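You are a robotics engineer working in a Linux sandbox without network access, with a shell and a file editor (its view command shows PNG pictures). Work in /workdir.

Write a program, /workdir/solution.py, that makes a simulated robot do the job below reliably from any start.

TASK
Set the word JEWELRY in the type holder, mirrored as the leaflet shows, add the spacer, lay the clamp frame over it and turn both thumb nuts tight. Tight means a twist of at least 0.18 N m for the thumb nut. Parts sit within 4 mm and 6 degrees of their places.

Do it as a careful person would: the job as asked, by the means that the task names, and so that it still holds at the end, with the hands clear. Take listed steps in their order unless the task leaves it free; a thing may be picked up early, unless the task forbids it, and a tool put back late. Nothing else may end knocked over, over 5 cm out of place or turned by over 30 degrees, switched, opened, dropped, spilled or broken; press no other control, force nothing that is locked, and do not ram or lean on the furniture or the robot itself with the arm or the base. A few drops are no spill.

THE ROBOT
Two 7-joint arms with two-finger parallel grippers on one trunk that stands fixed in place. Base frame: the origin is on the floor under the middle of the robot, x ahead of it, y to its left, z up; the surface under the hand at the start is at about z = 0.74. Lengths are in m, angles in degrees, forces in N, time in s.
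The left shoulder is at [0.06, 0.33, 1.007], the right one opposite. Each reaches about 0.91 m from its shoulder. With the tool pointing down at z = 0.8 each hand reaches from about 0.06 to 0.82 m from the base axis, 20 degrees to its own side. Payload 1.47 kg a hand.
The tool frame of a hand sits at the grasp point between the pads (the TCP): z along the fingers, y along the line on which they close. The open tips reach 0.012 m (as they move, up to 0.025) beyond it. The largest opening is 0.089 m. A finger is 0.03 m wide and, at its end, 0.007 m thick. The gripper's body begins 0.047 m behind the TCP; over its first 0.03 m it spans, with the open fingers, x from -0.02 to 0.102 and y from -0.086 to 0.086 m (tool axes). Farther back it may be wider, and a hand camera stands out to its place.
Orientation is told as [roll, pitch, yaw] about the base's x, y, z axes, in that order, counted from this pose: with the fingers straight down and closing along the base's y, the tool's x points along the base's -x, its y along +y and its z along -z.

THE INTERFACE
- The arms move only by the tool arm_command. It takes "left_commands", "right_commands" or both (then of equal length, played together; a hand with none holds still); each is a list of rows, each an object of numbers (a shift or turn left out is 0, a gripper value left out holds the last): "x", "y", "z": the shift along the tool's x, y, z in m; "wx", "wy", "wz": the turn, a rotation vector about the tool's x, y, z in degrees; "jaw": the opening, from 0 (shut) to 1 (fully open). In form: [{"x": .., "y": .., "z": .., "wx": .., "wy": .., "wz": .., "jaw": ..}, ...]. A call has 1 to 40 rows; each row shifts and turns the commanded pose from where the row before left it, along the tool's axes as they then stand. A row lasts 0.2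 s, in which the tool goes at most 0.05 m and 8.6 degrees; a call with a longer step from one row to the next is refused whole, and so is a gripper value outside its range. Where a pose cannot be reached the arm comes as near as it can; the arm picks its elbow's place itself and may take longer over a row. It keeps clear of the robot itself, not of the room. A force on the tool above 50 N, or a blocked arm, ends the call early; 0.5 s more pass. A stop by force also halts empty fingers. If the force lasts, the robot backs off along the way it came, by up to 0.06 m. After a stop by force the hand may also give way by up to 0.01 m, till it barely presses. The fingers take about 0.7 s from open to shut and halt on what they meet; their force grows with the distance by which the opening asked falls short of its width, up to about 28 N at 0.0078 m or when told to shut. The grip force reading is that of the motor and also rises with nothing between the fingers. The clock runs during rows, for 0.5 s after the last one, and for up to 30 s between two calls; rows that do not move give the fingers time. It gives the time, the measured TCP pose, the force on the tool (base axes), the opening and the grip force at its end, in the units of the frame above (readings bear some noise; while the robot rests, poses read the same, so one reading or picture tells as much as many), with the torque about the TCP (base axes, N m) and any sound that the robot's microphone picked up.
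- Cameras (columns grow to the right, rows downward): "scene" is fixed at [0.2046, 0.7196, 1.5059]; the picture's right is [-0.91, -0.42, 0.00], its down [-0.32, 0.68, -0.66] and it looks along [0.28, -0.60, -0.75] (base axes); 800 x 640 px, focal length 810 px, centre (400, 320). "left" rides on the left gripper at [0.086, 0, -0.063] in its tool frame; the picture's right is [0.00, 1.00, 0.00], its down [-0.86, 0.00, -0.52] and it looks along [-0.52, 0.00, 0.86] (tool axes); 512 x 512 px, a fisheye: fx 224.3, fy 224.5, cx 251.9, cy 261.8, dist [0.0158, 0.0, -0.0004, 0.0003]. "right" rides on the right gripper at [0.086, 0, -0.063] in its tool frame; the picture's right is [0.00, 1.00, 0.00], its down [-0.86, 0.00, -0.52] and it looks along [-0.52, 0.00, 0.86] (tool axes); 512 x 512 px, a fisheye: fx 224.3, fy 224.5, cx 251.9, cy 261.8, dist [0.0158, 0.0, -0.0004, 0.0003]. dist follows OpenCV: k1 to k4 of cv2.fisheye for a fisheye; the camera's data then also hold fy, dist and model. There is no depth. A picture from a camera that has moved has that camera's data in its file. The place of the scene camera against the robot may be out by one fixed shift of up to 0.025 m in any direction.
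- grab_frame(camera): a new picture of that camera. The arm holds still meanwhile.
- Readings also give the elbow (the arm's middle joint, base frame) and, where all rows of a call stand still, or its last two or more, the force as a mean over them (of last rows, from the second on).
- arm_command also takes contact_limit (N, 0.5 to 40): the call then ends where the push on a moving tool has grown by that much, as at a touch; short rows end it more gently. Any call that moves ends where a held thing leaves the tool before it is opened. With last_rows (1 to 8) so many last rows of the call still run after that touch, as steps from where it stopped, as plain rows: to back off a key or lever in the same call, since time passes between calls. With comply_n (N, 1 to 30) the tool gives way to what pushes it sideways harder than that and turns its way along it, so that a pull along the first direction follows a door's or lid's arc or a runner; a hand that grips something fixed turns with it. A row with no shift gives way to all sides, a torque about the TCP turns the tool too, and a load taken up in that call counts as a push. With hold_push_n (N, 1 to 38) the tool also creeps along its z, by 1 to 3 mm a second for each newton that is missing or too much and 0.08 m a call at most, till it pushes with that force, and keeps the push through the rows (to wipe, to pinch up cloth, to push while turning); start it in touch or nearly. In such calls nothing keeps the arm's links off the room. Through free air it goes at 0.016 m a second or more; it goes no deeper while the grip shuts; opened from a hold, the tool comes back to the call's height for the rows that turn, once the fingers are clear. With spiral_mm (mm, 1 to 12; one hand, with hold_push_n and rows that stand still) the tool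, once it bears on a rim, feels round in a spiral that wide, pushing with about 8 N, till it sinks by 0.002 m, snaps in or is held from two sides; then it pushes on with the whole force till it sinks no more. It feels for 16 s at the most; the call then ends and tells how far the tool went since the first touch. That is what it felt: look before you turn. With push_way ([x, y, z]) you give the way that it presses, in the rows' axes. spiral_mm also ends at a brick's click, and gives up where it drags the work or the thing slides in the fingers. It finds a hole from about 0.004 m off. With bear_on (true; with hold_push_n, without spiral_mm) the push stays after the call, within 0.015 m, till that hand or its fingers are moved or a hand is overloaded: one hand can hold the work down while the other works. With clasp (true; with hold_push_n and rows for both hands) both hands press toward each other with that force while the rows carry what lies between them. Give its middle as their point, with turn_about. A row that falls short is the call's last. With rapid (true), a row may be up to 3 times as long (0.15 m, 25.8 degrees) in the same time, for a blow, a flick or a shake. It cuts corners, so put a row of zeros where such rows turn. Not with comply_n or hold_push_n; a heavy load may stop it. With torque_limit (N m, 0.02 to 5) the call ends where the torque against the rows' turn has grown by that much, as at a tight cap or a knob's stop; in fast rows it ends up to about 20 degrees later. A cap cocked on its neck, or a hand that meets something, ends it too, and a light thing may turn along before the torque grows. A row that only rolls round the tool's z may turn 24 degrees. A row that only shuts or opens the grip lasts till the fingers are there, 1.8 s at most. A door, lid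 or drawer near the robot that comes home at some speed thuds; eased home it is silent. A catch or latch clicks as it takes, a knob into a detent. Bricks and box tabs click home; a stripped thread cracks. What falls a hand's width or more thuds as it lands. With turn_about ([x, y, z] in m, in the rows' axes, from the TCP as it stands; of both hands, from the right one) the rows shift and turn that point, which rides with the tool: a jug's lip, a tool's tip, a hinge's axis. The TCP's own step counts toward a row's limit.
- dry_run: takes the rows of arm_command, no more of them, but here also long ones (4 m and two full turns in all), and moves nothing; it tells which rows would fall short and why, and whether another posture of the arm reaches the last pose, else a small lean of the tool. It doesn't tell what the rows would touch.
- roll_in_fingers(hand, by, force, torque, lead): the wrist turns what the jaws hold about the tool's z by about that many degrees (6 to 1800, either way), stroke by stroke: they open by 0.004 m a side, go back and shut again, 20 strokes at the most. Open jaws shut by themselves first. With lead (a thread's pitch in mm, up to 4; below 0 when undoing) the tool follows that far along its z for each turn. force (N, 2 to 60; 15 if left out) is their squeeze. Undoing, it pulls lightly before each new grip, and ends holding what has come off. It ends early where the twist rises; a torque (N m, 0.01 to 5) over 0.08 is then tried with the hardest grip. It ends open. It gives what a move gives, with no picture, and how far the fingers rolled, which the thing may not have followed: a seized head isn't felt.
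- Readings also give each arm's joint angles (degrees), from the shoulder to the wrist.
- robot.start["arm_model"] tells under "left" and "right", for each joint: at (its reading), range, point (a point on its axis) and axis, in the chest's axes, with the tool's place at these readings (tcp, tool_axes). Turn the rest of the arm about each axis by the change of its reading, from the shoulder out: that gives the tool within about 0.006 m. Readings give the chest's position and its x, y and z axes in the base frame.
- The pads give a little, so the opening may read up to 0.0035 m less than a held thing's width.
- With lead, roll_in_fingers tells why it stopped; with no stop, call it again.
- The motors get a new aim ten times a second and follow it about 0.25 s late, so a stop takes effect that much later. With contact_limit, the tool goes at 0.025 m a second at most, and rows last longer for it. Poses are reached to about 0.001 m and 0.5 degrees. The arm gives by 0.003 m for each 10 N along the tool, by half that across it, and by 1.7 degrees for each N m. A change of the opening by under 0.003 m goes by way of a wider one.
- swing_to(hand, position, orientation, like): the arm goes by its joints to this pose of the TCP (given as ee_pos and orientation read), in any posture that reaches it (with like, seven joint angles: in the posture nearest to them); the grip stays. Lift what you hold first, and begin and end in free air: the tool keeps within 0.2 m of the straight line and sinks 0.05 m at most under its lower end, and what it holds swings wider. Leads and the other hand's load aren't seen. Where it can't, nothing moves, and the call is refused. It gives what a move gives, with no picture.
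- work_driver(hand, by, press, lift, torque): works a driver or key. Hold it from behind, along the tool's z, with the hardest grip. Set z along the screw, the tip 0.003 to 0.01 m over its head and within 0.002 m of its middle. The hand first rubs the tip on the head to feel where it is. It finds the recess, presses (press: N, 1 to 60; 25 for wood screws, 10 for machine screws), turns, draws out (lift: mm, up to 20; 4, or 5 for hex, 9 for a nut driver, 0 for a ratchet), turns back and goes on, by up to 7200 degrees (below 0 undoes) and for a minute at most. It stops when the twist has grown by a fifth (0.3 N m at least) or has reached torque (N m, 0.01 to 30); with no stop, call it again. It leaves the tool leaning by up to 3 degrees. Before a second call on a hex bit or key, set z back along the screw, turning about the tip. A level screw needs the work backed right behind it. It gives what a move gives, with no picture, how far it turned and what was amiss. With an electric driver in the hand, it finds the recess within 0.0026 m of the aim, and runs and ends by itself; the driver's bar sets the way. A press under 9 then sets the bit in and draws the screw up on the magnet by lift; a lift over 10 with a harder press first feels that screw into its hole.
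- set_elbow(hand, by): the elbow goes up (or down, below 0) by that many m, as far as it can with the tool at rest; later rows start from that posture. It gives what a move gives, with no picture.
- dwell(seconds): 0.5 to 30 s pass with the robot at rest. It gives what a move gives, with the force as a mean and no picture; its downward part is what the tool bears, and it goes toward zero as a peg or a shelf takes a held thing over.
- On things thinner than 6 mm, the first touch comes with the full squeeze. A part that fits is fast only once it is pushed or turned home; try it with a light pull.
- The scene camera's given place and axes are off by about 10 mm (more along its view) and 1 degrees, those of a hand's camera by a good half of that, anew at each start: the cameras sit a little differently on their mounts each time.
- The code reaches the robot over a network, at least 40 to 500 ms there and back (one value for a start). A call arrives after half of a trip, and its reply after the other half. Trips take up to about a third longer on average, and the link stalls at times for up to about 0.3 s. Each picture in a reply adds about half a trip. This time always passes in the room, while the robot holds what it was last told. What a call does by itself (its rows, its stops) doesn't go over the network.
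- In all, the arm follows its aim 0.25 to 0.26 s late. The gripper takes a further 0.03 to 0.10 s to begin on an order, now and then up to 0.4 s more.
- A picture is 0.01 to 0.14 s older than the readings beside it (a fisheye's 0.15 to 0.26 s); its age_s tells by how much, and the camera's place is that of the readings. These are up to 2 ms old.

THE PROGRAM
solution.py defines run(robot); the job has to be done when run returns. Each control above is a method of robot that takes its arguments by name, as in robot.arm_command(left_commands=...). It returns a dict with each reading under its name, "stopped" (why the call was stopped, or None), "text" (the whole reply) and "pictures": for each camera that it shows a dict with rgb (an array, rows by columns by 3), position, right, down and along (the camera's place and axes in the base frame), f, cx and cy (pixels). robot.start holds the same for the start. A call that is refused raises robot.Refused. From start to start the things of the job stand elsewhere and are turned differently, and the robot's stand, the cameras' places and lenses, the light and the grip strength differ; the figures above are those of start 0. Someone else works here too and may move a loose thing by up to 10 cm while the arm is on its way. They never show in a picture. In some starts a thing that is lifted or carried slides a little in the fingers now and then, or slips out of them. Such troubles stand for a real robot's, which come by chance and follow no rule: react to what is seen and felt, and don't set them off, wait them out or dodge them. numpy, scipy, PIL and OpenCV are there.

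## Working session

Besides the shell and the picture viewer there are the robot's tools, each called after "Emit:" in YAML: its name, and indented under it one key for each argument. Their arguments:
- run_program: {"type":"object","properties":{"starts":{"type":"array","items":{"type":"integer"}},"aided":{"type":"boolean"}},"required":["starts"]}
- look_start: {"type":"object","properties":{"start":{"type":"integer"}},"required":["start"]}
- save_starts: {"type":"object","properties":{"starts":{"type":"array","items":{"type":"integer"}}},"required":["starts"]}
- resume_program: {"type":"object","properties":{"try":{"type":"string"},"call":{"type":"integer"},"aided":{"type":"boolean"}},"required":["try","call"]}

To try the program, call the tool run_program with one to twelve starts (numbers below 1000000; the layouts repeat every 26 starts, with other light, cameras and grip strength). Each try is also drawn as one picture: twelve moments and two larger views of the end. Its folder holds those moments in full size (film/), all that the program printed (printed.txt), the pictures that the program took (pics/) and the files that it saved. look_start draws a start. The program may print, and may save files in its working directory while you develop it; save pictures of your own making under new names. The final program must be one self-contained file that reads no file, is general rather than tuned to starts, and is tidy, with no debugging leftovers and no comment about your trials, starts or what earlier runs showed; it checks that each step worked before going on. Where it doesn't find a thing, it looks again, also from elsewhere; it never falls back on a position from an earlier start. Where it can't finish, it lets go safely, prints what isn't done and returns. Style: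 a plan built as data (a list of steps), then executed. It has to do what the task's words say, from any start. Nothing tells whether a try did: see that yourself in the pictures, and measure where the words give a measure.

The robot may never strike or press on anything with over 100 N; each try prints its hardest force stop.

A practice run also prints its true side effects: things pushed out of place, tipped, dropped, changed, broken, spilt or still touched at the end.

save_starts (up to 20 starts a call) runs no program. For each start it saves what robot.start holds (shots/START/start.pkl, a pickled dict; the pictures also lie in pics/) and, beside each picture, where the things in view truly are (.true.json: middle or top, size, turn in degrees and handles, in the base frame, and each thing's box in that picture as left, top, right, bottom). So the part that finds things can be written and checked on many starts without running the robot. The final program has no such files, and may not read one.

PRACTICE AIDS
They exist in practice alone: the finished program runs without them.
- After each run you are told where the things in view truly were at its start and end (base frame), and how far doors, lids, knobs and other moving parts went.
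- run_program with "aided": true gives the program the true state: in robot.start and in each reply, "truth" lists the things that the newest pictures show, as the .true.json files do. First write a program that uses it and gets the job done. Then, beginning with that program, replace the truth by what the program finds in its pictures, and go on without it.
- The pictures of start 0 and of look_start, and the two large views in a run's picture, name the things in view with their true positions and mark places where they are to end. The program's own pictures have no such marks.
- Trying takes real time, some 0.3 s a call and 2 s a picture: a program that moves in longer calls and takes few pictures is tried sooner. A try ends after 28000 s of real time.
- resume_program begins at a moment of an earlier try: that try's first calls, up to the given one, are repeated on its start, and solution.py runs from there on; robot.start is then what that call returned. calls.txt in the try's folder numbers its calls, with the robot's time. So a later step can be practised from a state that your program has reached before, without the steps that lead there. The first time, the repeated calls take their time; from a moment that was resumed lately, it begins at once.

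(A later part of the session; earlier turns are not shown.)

```bash
cd /workdir/dev; ls -la . src; wc -l src/*.py; cat build.sh; cat src/00_head.py src/10_geometry.py src/20_parts.py src/25_gripper.py
```

```text
.:
total 808
drwxr-xr-x 3 agent agent   4096 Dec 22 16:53 .
drwxr-xr-x 7 agent agent   4096 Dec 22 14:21 ..
-rw-r--r-- 1 agent agent   1238 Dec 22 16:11 b1.py
-rw-r--r-- 1 agent agent    670 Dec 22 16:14 b2.py
-rw-r--r-- 1 agent agent   1380 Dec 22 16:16 b3.py
-rw-r--r-- 1 agent agent    360 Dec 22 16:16 b4.py
-rw-r--r-- 1 agent agent   4338 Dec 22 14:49 base.py
-rwxr-xr-x 1 agent agent     85 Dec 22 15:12 build.sh
-rw-r--r-- 1 agent agent    817 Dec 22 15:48 c1.py
-rw-r--r-- 1 agent agent   4076 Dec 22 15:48 cal.pkl
-rw-r--r-- 1 agent agent   2175 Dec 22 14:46 cam.py
-rw-r--r-- 1 agent agent    643 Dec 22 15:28 d1.py
-rw-r--r-- 1 agent agent    325 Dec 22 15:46 d2.py
-rw-r--r-- 1 agent agent    675 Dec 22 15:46 d3.py
-rw-r--r-- 1 agent agent    560 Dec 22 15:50 d4.py
-rw-r--r-- 1 agent agent    666 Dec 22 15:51 d5.py
-rw-r--r-- 1 agent agent    700 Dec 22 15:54 d6.py
-rw-r--r-- 1 agent agent   1136 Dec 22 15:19 data.py
-rw-r--r-- 1 agent agent   3922 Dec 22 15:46 dims.py
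-rw-r--r-- 1 agent agent    843 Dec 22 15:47 dims2.py
-rw-r--r-- 1 agent agent   3656 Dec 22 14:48 fit.py
-rw-r--r-- 1 agent agent   2376 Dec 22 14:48 g1.py
-rw-r--r-- 1 agent agent   1121 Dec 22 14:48 g2.py
-rw-r--r-- 1 agent agent   1245 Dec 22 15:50 glyph.py
-rw-r--r-- 1 agent agent 586234 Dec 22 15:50 glyphs.pkl
-rw-r--r-- 1 agent agent   1165 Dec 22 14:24 k1.py
-rw-r--r-- 1 agent agent    917 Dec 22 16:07 lay.py
-rw-r--r-- 1 agent agent   1568 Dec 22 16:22 m1.py
-rw-r--r-- 1 agent agent  74352 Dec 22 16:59 main.py
-rw-r--r-- 1 agent agent   1453 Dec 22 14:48 mounts.pkl
-rw-r--r-- 1 agent agent   1451 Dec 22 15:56 r1.py
-rw-r--r-- 1 agent agent    725 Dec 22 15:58 r2.py
-rw-r--r-- 1 agent agent   1679 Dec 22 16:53 rl.py
drwxr-xr-x 2 agent agent   4096 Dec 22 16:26 src
-rw-r--r-- 1 agent agent   2671 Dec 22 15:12 t_collect.py
-rw-r--r-- 1 agent agent   6633 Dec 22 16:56 t_log.py
-rw-r--r-- 1 agent agent    319 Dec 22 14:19 truth.py
-rw-r--r-- 1 agent agent    998 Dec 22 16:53 v1.py

src:
total 100
drwxr-xr-x 2 agent agent  4096 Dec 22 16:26 .
drwxr-xr-x 3 agent agent  4096 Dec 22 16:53 ..
-rw-r--r-- 1 agent agent   547 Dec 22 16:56 00_head.py
-rw-r--r-- 1 agent agent  3660 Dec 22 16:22 10_geometry.py
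-rw-r--r-- 1 agent agent  7263 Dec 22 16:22 20_parts.py
-rw-r--r-- 1 agent agent  4221 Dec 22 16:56 25_gripper.py
-rw-r--r-- 1 agent agent 16143 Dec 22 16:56 30_vision.py
-rw-r--r-- 1 agent agent 10775 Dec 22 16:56 35_things.py
-rw-r--r-- 1 agent agent  8396 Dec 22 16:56 40_hand.py
-rw-r--r-- 1 agent agent  2859 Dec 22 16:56 45_moves.py
-rw-r--r-- 1 agent agent 18780 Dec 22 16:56 50_work.py
-rw-r--r-- 1 agent agent  1708 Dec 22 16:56 60_plan.py
   15 src/00_head.py
  113 src/10_geometry.py
  117 src/20_parts.py
   94 src/25_gripper.py
  306 src/30_vision.py
  204 src/35_things.py
  189 src/40_hand.py
   59 src/45_moves.py
  369 src/50_work.py
   47 src/60_plan.py
 1513 total
#!/bin/bash
cd /workdir/dev; cat src/*.py > main.py; cat main.py $1 > ../solution.py
"""Sets JEWELRY in the type holder, adds the spacer, lays the clamp frame over it and tightens both thumb nuts.

All places come from the hand cameras: edge models of the parts are fitted to the pictures, after the cameras have
been calibrated on the holder. The job itself is the list PLAN at the end of this file.
"""
import re
from collections import namedtuple
from copy import copy
from functools import cached_property
from itertools import chain, islice, product

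import cv2
import numpy as np
from scipy.spatial.transform import Rotation

# ---------------------------------------------------------------- geometry

X, Y, Z = np.eye(3)
MM = 0.001


def turn(axis, degrees):
    return Rotation.from_rotvec(np.radians(degrees) * np.asarray(axis, float)).as_matrix()


def rotvec(R):
    return Rotation.from_matrix(R).as_rotvec()


def heading(v):
    return np.degrees(np.arctan2(v[1], v[0]))


def wrap(degrees):
    return (degrees + 180) % 360 - 180


def unit(v):
    return v / (np.linalg.norm(v, axis=-1, keepdims=True) + 1e-12)


def grid(*axes):
    return np.stack(np.meshgrid(*axes, indexing='ij'), -1).reshape(-1, len(axes)).astype(float)


class Pose:
    """A rigid placement. `a @ b` chains two of them, `a(points)` maps points."""

    def __init__(self, p=(0, 0, 0), R=np.eye(3)):
        self.p, self.R = np.array(p, float), np.array(R, float)

    def __call__(self, points):
        return np.asarray(points) @ self.R.T + self.p

    def __matmul__(self, other):
        return Pose(self(other.p), self.R @ other.R)

    def inv(self):
        return Pose(-self.R.T @ self.p, self.R.T)

    def moved(self, shift, spin=(0, 0, 0)):
        return Pose(self.p + shift, Rotation.from_rotvec(spin).as_matrix() @ self.R)

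    def to(self, other):
        """The shift and the rotation vector that lead to another pose."""
        return np.r_[other.p - self.p, rotvec(other.R @ self.R.T)]

    def raised(self, height):
        return Pose(self.p + height * Z, self.R)

    def spun(self, degrees):
        """Turned about its own z."""
        return Pose(self.p, self.R @ turn(Z, degrees))

    @property
    def yaw(self):
        return heading(self.R[:, 0])

    @property
    def tilt(self):
        return np.degrees(np.arccos(np.clip(self.R[2, 2], -1, 1)))


def shadowed(eye, points, boxes):
    """Which points are hidden from the eye by boxes, each given as (low corner, high corner)."""
    ray = eye - points
    faces = np.asarray(boxes) + [[0.15 * MM], [-0.15 * MM]]
    a, b = ((faces[:, k, None] - points) / np.where(np.abs(ray) < 1e-9, 1e-9, ray) for k in (0, 1))
    enter, leave = np.minimum(a, b).max(2), np.maximum(a, b).min(2)
    return ((leave > np.maximum(enter, 0)) & (enter < 1)).any(0)


def box(x, y, z):
    """A box from three ranges in mm; a single number stands for a range about zero of that length."""
    spans = [(-s / 2, s / 2) if np.isscalar(s) else sorted(s) for s in (x, y, z)]
    return np.array(spans, float).T * MM


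def surface(boxes, step):
    """Points on the faces of boxes, at most `step` apart."""
    points = []
    for low, high in boxes:
        inside = grid(*(np.linspace(a, b, int((b - a) / step) + 2) for a, b in zip(low, high)))
        points.append(inside[((inside == low) | (inside == high)).any(1)])
    return np.vstack(points)


class Solids:
    """Obstacles, from pairs of a pose and its boxes."""

    def __init__(self, solids):
        parts = [(pose.R, pose((low + high) / 2), (high - low) / 2) for pose, boxes in solids for low, high in boxes]
        self.axes, self.middles, self.halves = map(np.array, zip(*parts))

    def gaps(self, points):
        """From each box to each point, negative inside."""
        out = np.abs((np.atleast_2d(points) - self.middles[:, None]) @ self.axes) - self.halves[:, None]
        return np.linalg.norm(np.maximum(out, 0), axis=2) + np.minimum(out.max(2), 0)

    def clearance(self, points):
        return self.gaps(points).min(initial=np.inf)

    def near(self, point, radius):
        some, keep = copy(self), self.gaps(point)[:, 0] < radius
        some.axes, some.middles, some.halves = self.axes[keep], self.middles[keep], self.halves[keep]
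        return some


# ---------------------------------------------------------------- the parts

TABLE_Z = 0.74
POCKET_END, POCKET_FLOOR, DECK, STUD, STUD_TOP = 64 * MM, 14 * MM, 21 * MM, 99 * MM, 38 * MM

TYPE_WIDTHS = dict(J=11.9, E=14.9, W=23.3, L=13.7, R=16.8, Y=17.8, F=13.0, P=15.9)
TYPE_FACES = """
+++++++... .++++++++++++ ++++...........++++++ ......++++++ .....++++++++++ +++++...++++++++ +++++++++++ ...+++++++++++
+####++... +###+++#####+ ###+...........+####+ ......+####+ ...+##########+ +###+....+####++ ##++++###++ .++###+#####++
.+###+.... +#+....+###+. +##.....+#.....+###+. .......###+. ...###+..+###+. ..##.....+####+. +.....###.. +###+...####..
.+###+.... ++......###+. .+#....+##+....+###+. .......+##+. ..+##+....###.. ..+#+....+###+.. +.....###.. ####....###+..
.+###+.... .+......###+. .+#+...+###....+###+. .......+##+. ..+##+....###+. ...#+...+####... +.....###.. ####....####..
.+###+.... ........###+. .+#+...####....####.. .......+##+. ..+##+....###+. ...+#+..+###+... ......###.. ###+....####..
.+###+.... ...+....###+. ..++..+####+..+###+.. .......+##+. ..+##+....###+. ....++.+####.... ......###.. ####....####..
.+###+.... ..+++..+###+. ..+#..+####+..+###+.. .......+##+. ..+###....###+. ....+#+####+.... .++...###.. ####....####..
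.+###+.... ..+########+. ..+#+.####+#..+###... .......+##+. ...+##++.+###+. .....######..... .++..+###.. +###+...####..
.+###+.... ..+#++++###+. ..+#++###++#++###+... .......+##+. ....+########+. .....+####+..... .+#######.. .+####+#####..
.+###+.... ...+...+###+. ...+#####..+#+###+... .......+##+. ....+###++###+. ......####...... .+++.+###.. ..+++#######..
.+###+.... ........###+. ...+####+..+#####.... .......+##+. ....+##+..###+. ......####...... .++...###.. .......+####..
.+###+.... ........###+. ...+####+...####+.... +......+##+. ...+###...###+. ......###+...... ......###.. ........####..
.+###+...+ +.......###+. ...+####....+###+.... +......+##+. ...###+...###+. ......###+...... ......###.. ........####..
..###+...+ #+......###+. ....+##+....+###..... ++.....+##+. ..+###....###+. ......###+...... ......###.. ........####..
..+##+..+# #+.....+###+. ....+##+.....##+..... ++.....###+. .+###+...+###+. .....+####...... ......###+. .......+####..
...+###### ############+ ....+##......+#+..... ###++######+ +####...++###++ ....++####++.... ....+####+. .....++######+
.....+++++ +++++++++++++ .....++......++...... ++++++++++++ ++++....+++++++ ....++++++++.... ....+++++++ .....+++++++++
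"""


def line(a, b, brighter=(0, 0, 0), step=2.5):
    """Samples of a straight edge given in mm: place, direction, and the way to its brighter side if known."""
    a, b = np.array(a, float), np.array(b, float)
    count = max(2, round(np.linalg.norm(b - a) / step))
    places = a + (np.arange(count)[:, None] + 0.5) / count * (b - a)
    return np.hstack([places * MM, np.tile(unit(b - a), (count, 1)), np.tile(brighter, (count, 1))])


def rectangle(length, width, z, outside=0, step=2.5):
    x, y = length / 2, width / 2
    return np.vstack([line((-x, s * y, z), (x, s * y, z), outside * s * Y, step) for s in (-1, 1)]
                     + [line((s * x, -y, z), (s * x, y, z), outside * s * X) for s in (-1, 1)])


def posts(length, width, low, high):
    return np.vstack([line((x, y, low), (x, y, high)) for x, y in grid((-1, 1), (-1, 1)) * (length, width) / 2])


def circle(x, z, diameter, outside=0, count=24):
    out = np.array([turn(Z, a)[:, 0] for a in np.arange(count) * 360 / count])
    return np.hstack([([x, 0, z] + out * diameter / 2) * MM, np.cross(Z, out), outside * out])


def placed(edges, pose):
    return np.hstack([pose(edges[:, :3]), edges[:, 3:6] @ pose.R.T, edges[:, 6:] @ pose.R.T])


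class Shape:
    """A part's edges and the boxes that fill it, about the middle of its underside.

    rests: the ways in which it can lie on a table. spins: the turns about its z that leave its outline the same.
    contrast: the share of its edges that a good picture shows, against that of a brass part.
    """

    def __init__(self, name, edges, boxes, rests=(), spins=(0, 180), contrast=1.0):
        self.name, self.edges, self.boxes = name, np.vstack(edges), boxes
        self.rests, self.spins, self.contrast, self.face = [np.eye(3), *rests], spins, contrast, None
        self.size = np.ptp(np.vstack(boxes), axis=0)
        self.middle = Z * self.size[2] / 2
        self.points = surface(boxes, 8 * MM)

    def seen(self, view, pose):
        edges = placed(self.edges[~shadowed(pose.inv()(view.camera.p), self.edges[:, :3], self.boxes)], pose)
        return edges[view.sees(edges[:, :3])]

    def resting(self, R, place, level):
        """The pose with the axes R that has its middle over the place and its lowest corner at the level."""
        return Pose([*(place[:2] - (R @ self.middle)[:2]), level - (self.points @ R[2]).min()], R)


class Block(Shape):
    """A letter or the spacer: a body on a longer foot. It may stand, lie on a side or an end, or stand on its head."""
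    BODY, FOOT, FOOT_TOP = 20.85, 26.8, 7.6

    def __init__(self, name, width, height, face=None, **options):
        w = width - 0.45
        edges = [rectangle(w, self.FOOT, 0), rectangle(w, self.FOOT, self.FOOT_TOP), rectangle(w, self.BODY, height),
                 posts(w, self.FOOT, 0, self.FOOT_TOP), posts(w, self.BODY, self.FOOT_TOP, height)]
        boxes = [box(w, self.FOOT, (0, self.FOOT_TOP)), box(w, self.BODY, (0, height))]
        if face is not None:
            boxes.append(box(w - 5, 16, (0, 25)))
        super().__init__(name, edges, boxes, (turn(Y, 90), turn(X, 101.4), turn(X, 180)), **options)
        self.width, self.face = width * MM, face


def letters():
    faces = zip(*(row.split() for row in TYPE_FACES.split('\n')[1:-1]))
    for (name, width), rows in zip(TYPE_WIDTHS.items(), faces):
        face = np.array([['.+#'.index(c) for c in row] for row in rows], np.float32)
        yield name, Block(f'letter {name}', width, 22.5, cv2.resize(face, None, fx=2, fy=2))


LETTERS = dict(letters())
SPACER = Block('spacer', 14.2, 21.1, contrast=0.82)
NUT = Shape('thumb nut', [circle(0, 14, 26.3), circle(0, 14, 6.25, 1, 10), circle(0, 4.65, 26.3), circle(0, 0, 6.25, 1, 10)],
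            [box(*26.3 * turn(Z, a)[:2, 0], (4.65, 14)) for a in (10, 27, 45, 63, 80)] + [box(11, 11, (0, 14))],
            rests=(turn(Y, 90), turn(Y, 180)), spins=range(0, 360, 30))
FRAME = Shape('clamp frame', [rectangle(228, 44, 8, 1, step=6), rectangle(129.7, 23.1, 8, step=6),
                              circle(-99, 8, 7.7, 1, 10), circle(99, 8, 7.7, 1, 10)], [box(228, 44, (0, 8))], contrast=0.78)
BOARD = Shape('type board', [rectangle(150, 180, 8, step=6)], [box(150, 180, (0, 8))])
HOLDER = Shape('type holder', [rectangle(130.4, 30.4, 21, 1, step=4), rectangle(240, 51.2, 21, step=6)]
               + [line((-120, y, 13.8), (120, y, 13.8), step=6) for y in (-34.4, 34.4)],
               [box(240, 69, (0, 13.8))] + [part for s in (-1, 1) for part in (
                   box(240, (s * 14.6, s * 25.6), (0, 21)), box((s * 64.5, s * 120), 51.2, (0, 21)),
                   box((s * 96, s * 102), 6, (0, 38)))])
FRAME_REST = [box(170, 12, (0, 12)), box((74, 86), 70, (0, 12)), box((-74, -86), 70, (0, 12))]
TABLE = (Pose([0.6, 0, TABLE_Z]), [box(900, 2000, (-50, 0))])


# ---------------------------------------------------------------- the gripper and its grips

DOWN = np.diag([-1.0, 1.0, -1.0])
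FULL_OPENING = 0.0887
HAND_BODY = surface([box((-20, 102), 172, (-77, -47)), box((-45, 115), 120, (-160, -77))], 0.02)


def tip_length(opening):
    """How far the finger tips reach beyond the TCP."""
    return np.sqrt(0.055 ** 2 - (opening / 2 - 0.0085) ** 2) - 0.0299


def finger_boxes(opening, stroke=0.0):
    """The fingers' ends and their thicker upper parts in the tool frame, with the room to open by `stroke` a side."""
    half, tip = opening / 2 / MM, tip_length(opening) / MM
    return [box(30, (s * half, s * (half + thick + stroke / MM)), (tip - back, tip - front))
            for thick, front, back in ((7, 0, 19), (14, 19, 62)) for s in (-1, 1)]


OPEN_FINGERS = np.vstack([surface(finger_boxes(opening), 0.015) for opening in (0.02, FULL_OPENING)])


def pitch_suits(R):
    """Whether the tool, with these axes, closes about level and has room for its camera over a table."""
    return abs(R[2, 1]) < 0.48 and -0.51 < R[2, 0] < 0.9 and R[2, 2] < -0.4


class Grip:
    """The tool's pose in a part's frame, the width held, and the gap at each side while the fingers come down."""

    def __init__(self, shape, tips, R, width, gap, cost):
        self.pose = Pose(tips - R[:, 2] * tip_length(width), R)
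        self.width, self.gap, self.cost = width, gap, cost + (gap < 4 * MM)
        self.opening = width + 2 * gap
        self.depth = ((tips - shape.points) @ R[:, 2]).max()

    @cached_property
    def fingers(self):
        return surface(finger_boxes(self.width, self.gap), 6 * MM)

    def clear_of(self, tool):
        """The tool drawn back along itself till the fingers are off the part."""
        return tool.moved(-(self.depth + 8 * MM) * tool.R[:, 2])

    def fits(self, tool, room):
        room = room.near(tool.p, 0.22)
        return all(room.clearance(pose(self.fingers)) > 1 * MM and room.clearance(pose(HAND_BODY)) > 6 * MM
                   for pose in (tool, self.clear_of(tool)))


GAPS = (5 * MM, 2.5 * MM)


def final_grips(shape):
    """Grips from straight above with which a part can go to its place, as one list for each turn of the tool.

    A block's neighbour in the row is as wide as the block, so the pads may be set off to end short of that side.
    """
    if isinstance(shape, Block):
        side = 17 * MM - shape.width / 2
        holds = [(x, z * MM, shape.BODY * MM, abs(x) * 50 + z - 10) for x in (0, side, -side) for z in (10, 12)]
    elif shape is FRAME:
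        holds = [(x * MM, z * MM, shape.size[1], abs(x) / 8 + z + 2) for x in (0, -15, 15, -30, 30) for z in (-2, 1.5)]
    else:
        holds = [(0, z * MM, 26.5 * MM, z - 4) for z in (4, 7)]
    return [[Grip(shape, np.array([x, 0, z]), turn(Z, spin) @ DOWN, width, gap, cost)
             for (x, z, width, cost), gap in product(holds, GAPS)] for spin in shape.spins]


def loose_grips(thing):
    """All sound grips on a small part as it lies, as one list for each attitude of the tool.

    The more pad bears on the part, and the nearer to its middle, the cheaper the grip.
    """
    shape, step = thing.shape, 1.5 * MM
    points = surface(shape.boxes, step) - shape.middle
    for spin, pitch in product(range(0, 360, 90) if isinstance(shape, Block) else shape.spins, range(0, 360, 15)):
        R, grips = turn(Z, spin) @ turn(Y, pitch) @ DOWN, []
        if not pitch_suits(thing.pose.R @ R):
            continue
        x, y, z = (points @ R).T
        for offset, depth in grid(range(-12, 13, 4), range(-4, 11, 2)) * MM:
            inset = np.minimum(15 * MM - np.abs(x - offset), depth - z)
            half = y[inset > -1.2 * MM].max(initial=0)
            touching = (inset > 0) & (y > half - 0.3 * MM)
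            area = touching.sum() * (step / MM) ** 2
            if area > (25 if shape is NUT else 70):
                lever = np.hypot(x[touching].mean(), z[touching].mean())
                cost = 150 / area + lever / (6 * MM) + abs(offset) * 50 + 0.5 * (spin % 180 > 0)
                grips += [Grip(shape, shape.middle + R @ [offset, 0, depth], R, 2 * half, gap, cost) for gap in GAPS]
        if grips:
            yield grips
```

```bash
cd /workdir/dev; cat src/30_vision.py
```

```text
# ---------------------------------------------------------------- seeing

NOMINAL_MOUNT = Pose([0.0862, 0, -0.0634], turn(Y, -31.1) @ np.array([Y, -X, Z]).T)


def sample(image, uv):
    uv = np.asarray(uv, np.float32)
    flat = uv.reshape(-1, 2)
    padded = np.resize(flat, (len(flat) // 512 + 1, 512, 2))
    values = cv2.remap(image, padded, None, cv2.INTER_LINEAR)
    return values.reshape(-1, *image.shape[2:])[:len(flat)].reshape(*uv.shape[:-1], *image.shape[2:])


def grain_of(image):
    """For each pixel the direction of the edge there, as a vector of twice its angle and a length up to 1."""
    smooth = cv2.GaussianBlur(image, (0, 0), 0.7)
    gx, gy = (cv2.Sobel(smooth, -1, *order, scale=1 / 8) for order in ((1, 0), (0, 1)))
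    tensor = np.dstack([(gx * gx - gy * gy).mean(2), (2 * gx * gy).mean(2), (gx * gx + gy * gy).mean(2)])
    tensor = cv2.GaussianBlur(tensor, (0, 0), 0.7)
    return tensor[..., :2] / (tensor[..., 2:] + 3.0 ** 2)


class View:
    """A picture of a hand camera, with the tool's pose at that moment."""

    def __init__(self, picture, hand):
        self.hand, self.opening = hand, hand.opening
        self.screens = []
        self.image = picture['rgb'].astype(np.float32)
        self.focal, self.centre = np.array([picture['f'], picture['fy']]), np.array([picture['cx'], picture['cy']])
        self.dist = np.r_[picture['dist'][::-1], 1.0]
        axes = Rotation.from_matrix(np.array([picture[key] for key in ('right', 'down', 'along')]).T).as_matrix()
        gap = hand.pose.to(Pose(picture['position'], axes) @ NOMINAL_MOUNT.inv())
        self.tool = hand.pose.moved(gap[:3] / 2, gap[3:] / 2)
        knuckles = [box(22, (s * self.opening / 2 / MM, s * 80), (-60, -22)) for s in (-1, 1)]
        self.grain = grain_of(self.image)
        self.fingers = self.tool, [b + [[-0.8 * MM], [0.8 * MM]] for b in finger_boxes(self.opening)] + knuckles

    @property
    def camera(self):
        return self.tool @ self.hand.mount

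    def behind(self, screens):
        """The same view, with solids that hide what lies behind them."""
        view = copy(self)
        view.screens = screens
        return view

    def project(self, points):
        q = self.camera.inv()(points)
        radius = np.hypot(q[..., 0], q[..., 1]) + 1e-12
        angle = np.arctan2(radius, q[..., 2])
        return q[..., :2] * (angle * np.polyval(self.dist, angle ** 2) / radius)[..., None] * self.focal + self.centre

    def sees(self, points):
        """Which points lie within the picture, and behind neither the hand itself nor one of the screens."""
        camera = self.camera
        ray = (points - camera.p) @ self.tool.R
        clear = (unit(points - camera.p) @ camera.R[:, 2] > 0.47) & (ray[:, 2] > -0.27 * ray[:, 0])
        for pose, boxes in [self.fingers] + self.screens:
            clear &= ~shadowed(pose.inv()(camera.p), pose.inv()(points), boxes)
        return clear

    def slopes(self, points):
        """Pixel places of points, and how these move per metre along x, y and z."""
        uv = self.project(points[:, None] + np.vstack([np.zeros(3), np.eye(3) * 1e-5]))
        return uv[:, 0], (uv[:, 1:] - uv[:, :1]) / 1e-5

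    @cached_property
    def tint(self):
        """For each pixel its redness, its yellowness and its lightness, as logarithms against the grey around."""
        level = np.log(cv2.GaussianBlur(self.image, (0, 0), 0.8) + 3)
        level -= np.median(level[(np.abs(level[..., 0] - level[..., 2]) < 0.45) & (level[..., 1] > 3.8)], 0)
        return np.dstack([level[..., 0] - level[..., 1], level[..., 1] - level[..., 2], level[..., 1]])

    def normals(self, edges):
        uv, slopes = self.slopes(edges[:, :3])
        along = unit(np.einsum('nk,nkj->nj', edges[:, 3:6], slopes))
        return uv, slopes, along[:, ::-1] * [-1, 1]

    def match(self, edges, shifts):
        """For each shift and each edge sample, how well the picture shows an edge of that direction there."""
        uv, slopes, normal = self.normals(edges)
        double = np.c_[normal[:, 0] ** 2 - normal[:, 1] ** 2, 2 * normal[:, 0] * normal[:, 1]].astype(np.float32)
        moved = uv + (shifts @ slopes.transpose(1, 0, 2).reshape(3, -1)).reshape(len(shifts), -1, 2)
        return np.einsum('snk,nk->sn', sample(self.grain, moved), double)

    def measure(self, edges, reach):
        """Seeks each edge sample along its normal: pixels per metre of shift, pixels to go, and a weight."""
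        uv, slopes, normal = self.normals(edges)
        gain = np.einsum('nkj,nj->nk', slopes, normal)
        polarity = np.sign((gain * edges[:, 6:]).sum(1))[:, None]
        steps = np.arange(-reach - 1, reach + 1.1, 0.5)
        across = uv[:, None] + steps[:, None] * normal[:, None]
        profile = sum(sample(self.image, across + k * normal[:, None, ::-1] * [1, -1]) for k in (-0.8, 0, 0.8)) / 3
        rise = profile[:, 2:] - profile[:, :-2]
        rise = np.where(polarity != 0, polarity * rise.mean(2), np.sqrt((rise ** 2).mean(2)))
        before, here, after, steps = rise[:, :-2], rise[:, 1:-1], rise[:, 2:], steps[2:-2]
        merit = np.sqrt(np.maximum(here, 0)) * np.exp(-0.7 * (steps / reach) ** 2) * (here >= before) * (here > after)
        pick = np.arange(len(edges)), merit.argmax(1)
        bend = np.minimum(before[pick] - 2 * here[pick] + after[pick], -1e-6)
        offset = steps[pick[1]] + np.clip(0.25 * (before[pick] - after[pick]) / bend, -0.5, 0.5)
        return gain, offset, np.clip((here[pick] - 2) / 6, 0, 1) * (merit[pick] > 0)


def twist_rows(gain, points, pivot):
    return np.hstack([gain, np.cross(points - pivot, gain)])


def robust_step(rows, offset, weight, scale, spread, drift):
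    """The least-squares step, in spite of outliers, given each unknown's spread and its drift from the prior."""
    rows = rows * spread
    step = np.zeros(len(spread))
    for _ in range(5):
        w = weight / (1 + ((offset - rows @ step) / scale) ** 2)
        step = np.linalg.solve(rows.T @ (rows * w[:, None]) + np.eye(len(spread)), rows.T @ (w * offset) - drift / spread)
    return step * spread


def freedom(x, y, z, rx, ry, rz):
    """Spreads of a pose, from mm and degrees."""
    return np.r_[np.array([x, y, z]) * MM, np.radians([rx, ry, rz])] + 1e-7


STILL = freedom(1, 1, 0.3, 0.3, 0.3, 2)
RESTING = freedom(2, 2, 0, 0, 0, 3)
IN_FINGERS = freedom(2, 0.5, 2, 0, 3, 0)
LEVEL = freedom(6, 6, 0, 0, 0, 6)
UPRIGHT = freedom(6, 6, 6, 0, 0, 8)
FREE = freedom(6, 6, 6, 10, 10, 10)


def fit(views, shape, pose, spread, reaches=(4, 3, 2.5, 2, 1.5), axes=np.eye(3)):
    """Draws a shape onto the edges in the views. Returns its pose and the share of its edges that are there."""
    prior, frame, share = pose, np.kron(np.eye(2), axes), 0.0
    for reach in reaches:
        found = [(edges[:, :3], *view.measure(edges, reach))
                 for view in views for edges in [shape.seen(view, pose)] if len(edges)]
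        if not found:
            return pose, 0.0
        points, gain, offset, weight = map(np.concatenate, zip(*found))
        rows = twist_rows(gain, points, pose.p) @ frame
        step = robust_step(rows, offset, weight, 0.35 * reach, spread, prior.to(pose) @ frame)
        share = np.sum(weight * np.exp(-0.5 * ((offset - rows @ step) / 0.7) ** 2)) / max(len(weight), 30)
        step = frame @ step
        pose = pose.moved(step[:3], step[3:])
    return pose, share


def search(views, shape, poses, shifts):
    """Tries each pose with each shift. Returns (score, pose with its best shift) for each, the best first."""
    ranking = []
    for pose in poses:
        scores = [view.match(edges, shifts) for view in views for edges in [shape.seen(view, pose)] if len(edges)]
        if scores:
            scores = np.hstack(scores).mean(1)
            ranking.append((scores.max(), pose.moved(shifts[scores.argmax()])))
    return sorted(ranking, key=lambda entry: -entry[0])


def shifts_within(side, height, step):
    """A grid of shifts in m, from sizes in mm."""
    spans = [np.arange(-(span // step), span // step + 1) * step for span in (side, side, height)]
    return grid(*spans) * MM


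def read_face(views, shape, pose, play=1 * MM):
    """How well the top of a block at about this pose shows the shape's letter, up to 1; None if no view shows it."""
    rows, columns = np.add(shape.face.shape, 2 * round(play / 0.5 / MM))
    places = grid(np.arange(rows) - (rows - 1) / 2, np.arange(columns) - (columns - 1) / 2) * 0.5
    points = pose(np.c_[places[:, 1], -places[:, 0], np.full(len(places), 24.8)] * MM)
    scores = []
    for view in views:
        if unit(view.camera.p - points[0]) @ pose.R[:, 2] > 0.45 and view.sees(points[::23]).mean() > 0.85:
            patch = sample(view.image[..., 1], view.project(points)).reshape(rows, columns)
            scores.append(cv2.matchTemplate(patch, shape.face, cv2.TM_CCOEFF_NORMED).max())
    return np.mean(sorted(scores)[-2:]) if scores else None


CELL = 2 * MM
BENCH = np.stack(np.meshgrid(np.arange(0.22, 0.90, CELL), np.arange(-0.54, 0.56, CELL), indexing='ij'), -1)


def from_above(view, image, z):
    """An image of a view laid onto the level z over the bench, and how much to trust each cell."""
    points = np.dstack([BENCH, np.full(BENCH.shape[:2], z)])
    coarse = points[::3, ::3]
    ray = view.camera.p - coarse
    trust = view.sees(coarse.reshape(-1, 3)).reshape(coarse.shape[:2]) * ray[..., 2] / np.linalg.norm(ray, axis=2) ** 4
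    trust = cv2.erode(np.kron(trust, np.ones((3, 3))), np.ones((5, 5)))[:len(points), :points.shape[1]]
    return sample(image, view.project(points)), trust.astype(np.float32)


def chart(views, z, known=()):
    """Maps of the bench at the level z, each a mean over the views. The known parts don't count as brass."""
    total, weight = 0, 1.0
    for view in views:
        red, yellow, light = np.moveaxis(view.tint, -1, 0)
        layers = dict(brass=np.clip((yellow - 0.48) / 0.15, 0, 1), wood=(yellow > 0.22) & (red > 0.15) & (red < 0.55),
                      clutter=(red > 0.6) | (light < -1.1), busy=np.linalg.norm(view.grain, axis=2), light=light)
        for thing in known:
            outline = cv2.convexHull(np.int32(np.round(view.project(thing.pose(thing.shape.points)))))
            for thickness in (cv2.FILLED, 5):
                cv2.drawContours(layers['brass'], [outline], 0, 0, thickness)
        image, trust = from_above(view, np.dstack(list(layers.values())).astype(np.float32), z)
        total, weight = total + image * trust[..., None], weight + trust
    return dict(zip(layers, np.moveaxis(total, -1, 0) / weight))


def blobs(field, size):
    """How far a map falls off to all sides of each cell, at a scale of so many cells."""
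    field = cv2.GaussianBlur(field, (0, 0), size)
    xx, yy, xy = (cv2.Sobel(field, -1, *order, scale=size ** 2 / 4) for order in ((2, 0), (0, 2), (1, 1)))
    return np.maximum(-(xx + yy) / 2 - np.hypot((xx - yy) / 2, xy), 0)


def peaks(field, least):
    """The places of a map's local maxima, the highest first."""
    field = cv2.GaussianBlur(field, (0, 0), 2.5)
    found = (field >= cv2.dilate(field, np.ones((11, 11)))) & (field > least)
    return list(BENCH[found][np.argsort(-field[found])])


def slabs(field, least, height):
    """An upright box of the given height, with its pose, for each patch of a map that is `least` cells across."""
    mask = cv2.morphologyEx((field > 0.5).astype(np.uint8), cv2.MORPH_OPEN, np.ones((least, least)))
    for outline in cv2.findContours(mask, cv2.RETR_EXTERNAL, cv2.CHAIN_APPROX_NONE)[0]:
        middle, size, yaw = cv2.minAreaRect(np.float32(BENCH[outline[:, 0, 1], outline[:, 0, 0]] / MM))
        yield Pose([*np.multiply(middle, MM), TABLE_Z], turn(Z, yaw)), [box(*np.add(size, CELL / MM), (0, height))]


def find_leaflet(light, beyond):
    """The leaflet as a sloping box, from its lower edge: the best long step to a lighter shade beyond an x."""
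    rise = np.clip(cv2.Sobel(cv2.GaussianBlur(light, (0, 0), 1), -1, 0, 1, scale=1 / 8), -0.03, 0.03)
    ranking = []
    for yaw in np.arange(-20, 20.1, 0.5):
        places = BENCH + BENCH[..., 1:] * [-np.tan(np.radians(yaw)), 0]
        score = cv2.blur(sample(rise, ((places - BENCH[0, 0]) / CELL)[..., ::-1]), (210, 1)) * (places[..., 0] > beyond)
        ranking.append((score.max(), yaw, places.reshape(-1, 2)[score.argmax()]))
    _, yaw, place = max(ranking, key=lambda entry: entry[0])
    return Pose([*place, TABLE_Z], turn(Z, yaw - 90) @ turn(X, 57)), [box(430, (0, 320), (-200, 0))]


def find_plate(views, shape, z):
    """Rough poses of a long flat part whose top is at the level z, the likeliest first."""
    field, total = 0, 1e-3
    for view in views:
        grey, trust = from_above(view, view.image.mean(2), z)
        gx, gy = (cv2.Sobel(grey, -1, *order, scale=1 / 8) for order in ((0, 1), (1, 0)))
        field = field + trust * (gx + 1j * gy) ** 2 / (gx ** 2 + gy ** 2 + 2.5 ** 2)
        total = total + trust
    field = np.fft.fft2(field / total)
    blur = np.exp(-(2 * np.pi) ** 2 / 2 * np.add.outer(*(np.fft.fftfreq(n) ** 2 for n in field.shape)))
    top = shape.edges[:, 2].max()
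    ranking = []
    for yaw in range(-180, 0, 3):
        edges = placed(shape.edges, Pose(R=turn(Z, yaw)))
        pattern = np.zeros(field.shape, complex)
        np.add.at(pattern, tuple(np.round(edges[:, :2] / CELL).astype(int).T), -(edges[:, 3] + 1j * edges[:, 4]) ** 2)
        score = np.fft.ifft2(field * blur * np.fft.fft2(pattern).conj()).real
        best = np.unravel_index(score.argmax(), score.shape)
        ranking.append((score[best], Pose([*BENCH[best], z - top], turn(Z, yaw))))
    distinct = []
    for _, pose in sorted(ranking, key=lambda entry: -entry[0]):
        if all(np.linalg.norm(pose.p - other.p) > 0.03 for other in distinct):
            distinct.append(pose)
    return distinct[:4]


def calibrate(views, holder):
    """Finds the holder's pose together with each camera's seat on its hand. Also returns the share of edges found."""
    hands = list({view.hand.name: view.hand for view in views}.values())
    alone = []
    for view in views:
        rough = search([view], HOLDER, [holder.moved(0, a * Z) for a in np.radians([-2, 0, 2])],
                       shifts_within(16, 12, 2))
        own, share = fit([view], HOLDER, rough[0][1], UPRIGHT) if rough else (holder, 0.0)
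        alone.append((view.camera.inv() @ own, share))
    spread = np.r_[freedom(9, 9, 0, 0, 0, 3), np.tile(freedom(6, 6, 6, 1, 1, 1), len(hands)),
                   np.tile(freedom(0.2, 0.2, 0.2, 0.05, 0.05, 0.05), len(views))]
    drift = np.zeros(len(spread))
    start = holder
    for reach in (None, None, None, 4, 3, 2.5, 2, 2, 1.5, 1.5):
        system = []
        for k, (view, (own, share)) in enumerate(zip(views, alone)):
            edges = HOLDER.seen(view, holder)
            if not len(edges):
                continue
            gain, offset, weight = view.measure(edges, reach or 1.5)
            if reach is None:
                offset = (gain * ((view.camera @ own @ holder.inv())(edges[:, :3]) - edges[:, :3])).sum(1)
                weight = np.full(len(edges), share ** 2)
            rows = np.zeros((len(edges), len(spread)))
            rows[:, :6] = twist_rows(gain, edges[:, :3], holder.p)
            m, v = 6 + 6 * hands.index(view.hand), 6 + 6 * len(hands) + 6 * k
            rows[:, m:m + 6] = -twist_rows(gain, edges[:, :3], view.camera.p) @ np.kron(np.eye(2), view.tool.R)
            rows[:, v:v + 6] = -twist_rows(gain, edges[:, :3], view.tool.p)
            system.append((rows, offset, weight))
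        rows, offset, weight = map(np.concatenate, zip(*system))
        drift[:6 + 6 * len(hands)] = np.concatenate([start.to(holder)] + [NOMINAL_MOUNT.to(h.mount) for h in hands])
        step = robust_step(rows, offset, weight, 0.35 * (reach or 8), spread, drift)
        holder = holder.moved(step[:3], step[3:6])
        for k, hand in enumerate(hands):
            hand.mount = hand.mount.moved(*step[6 + 6 * k:12 + 6 * k].reshape(2, 3))
    return holder, np.mean(weight * np.exp(-0.5 * ((offset - rows @ step) / 0.7) ** 2))
```

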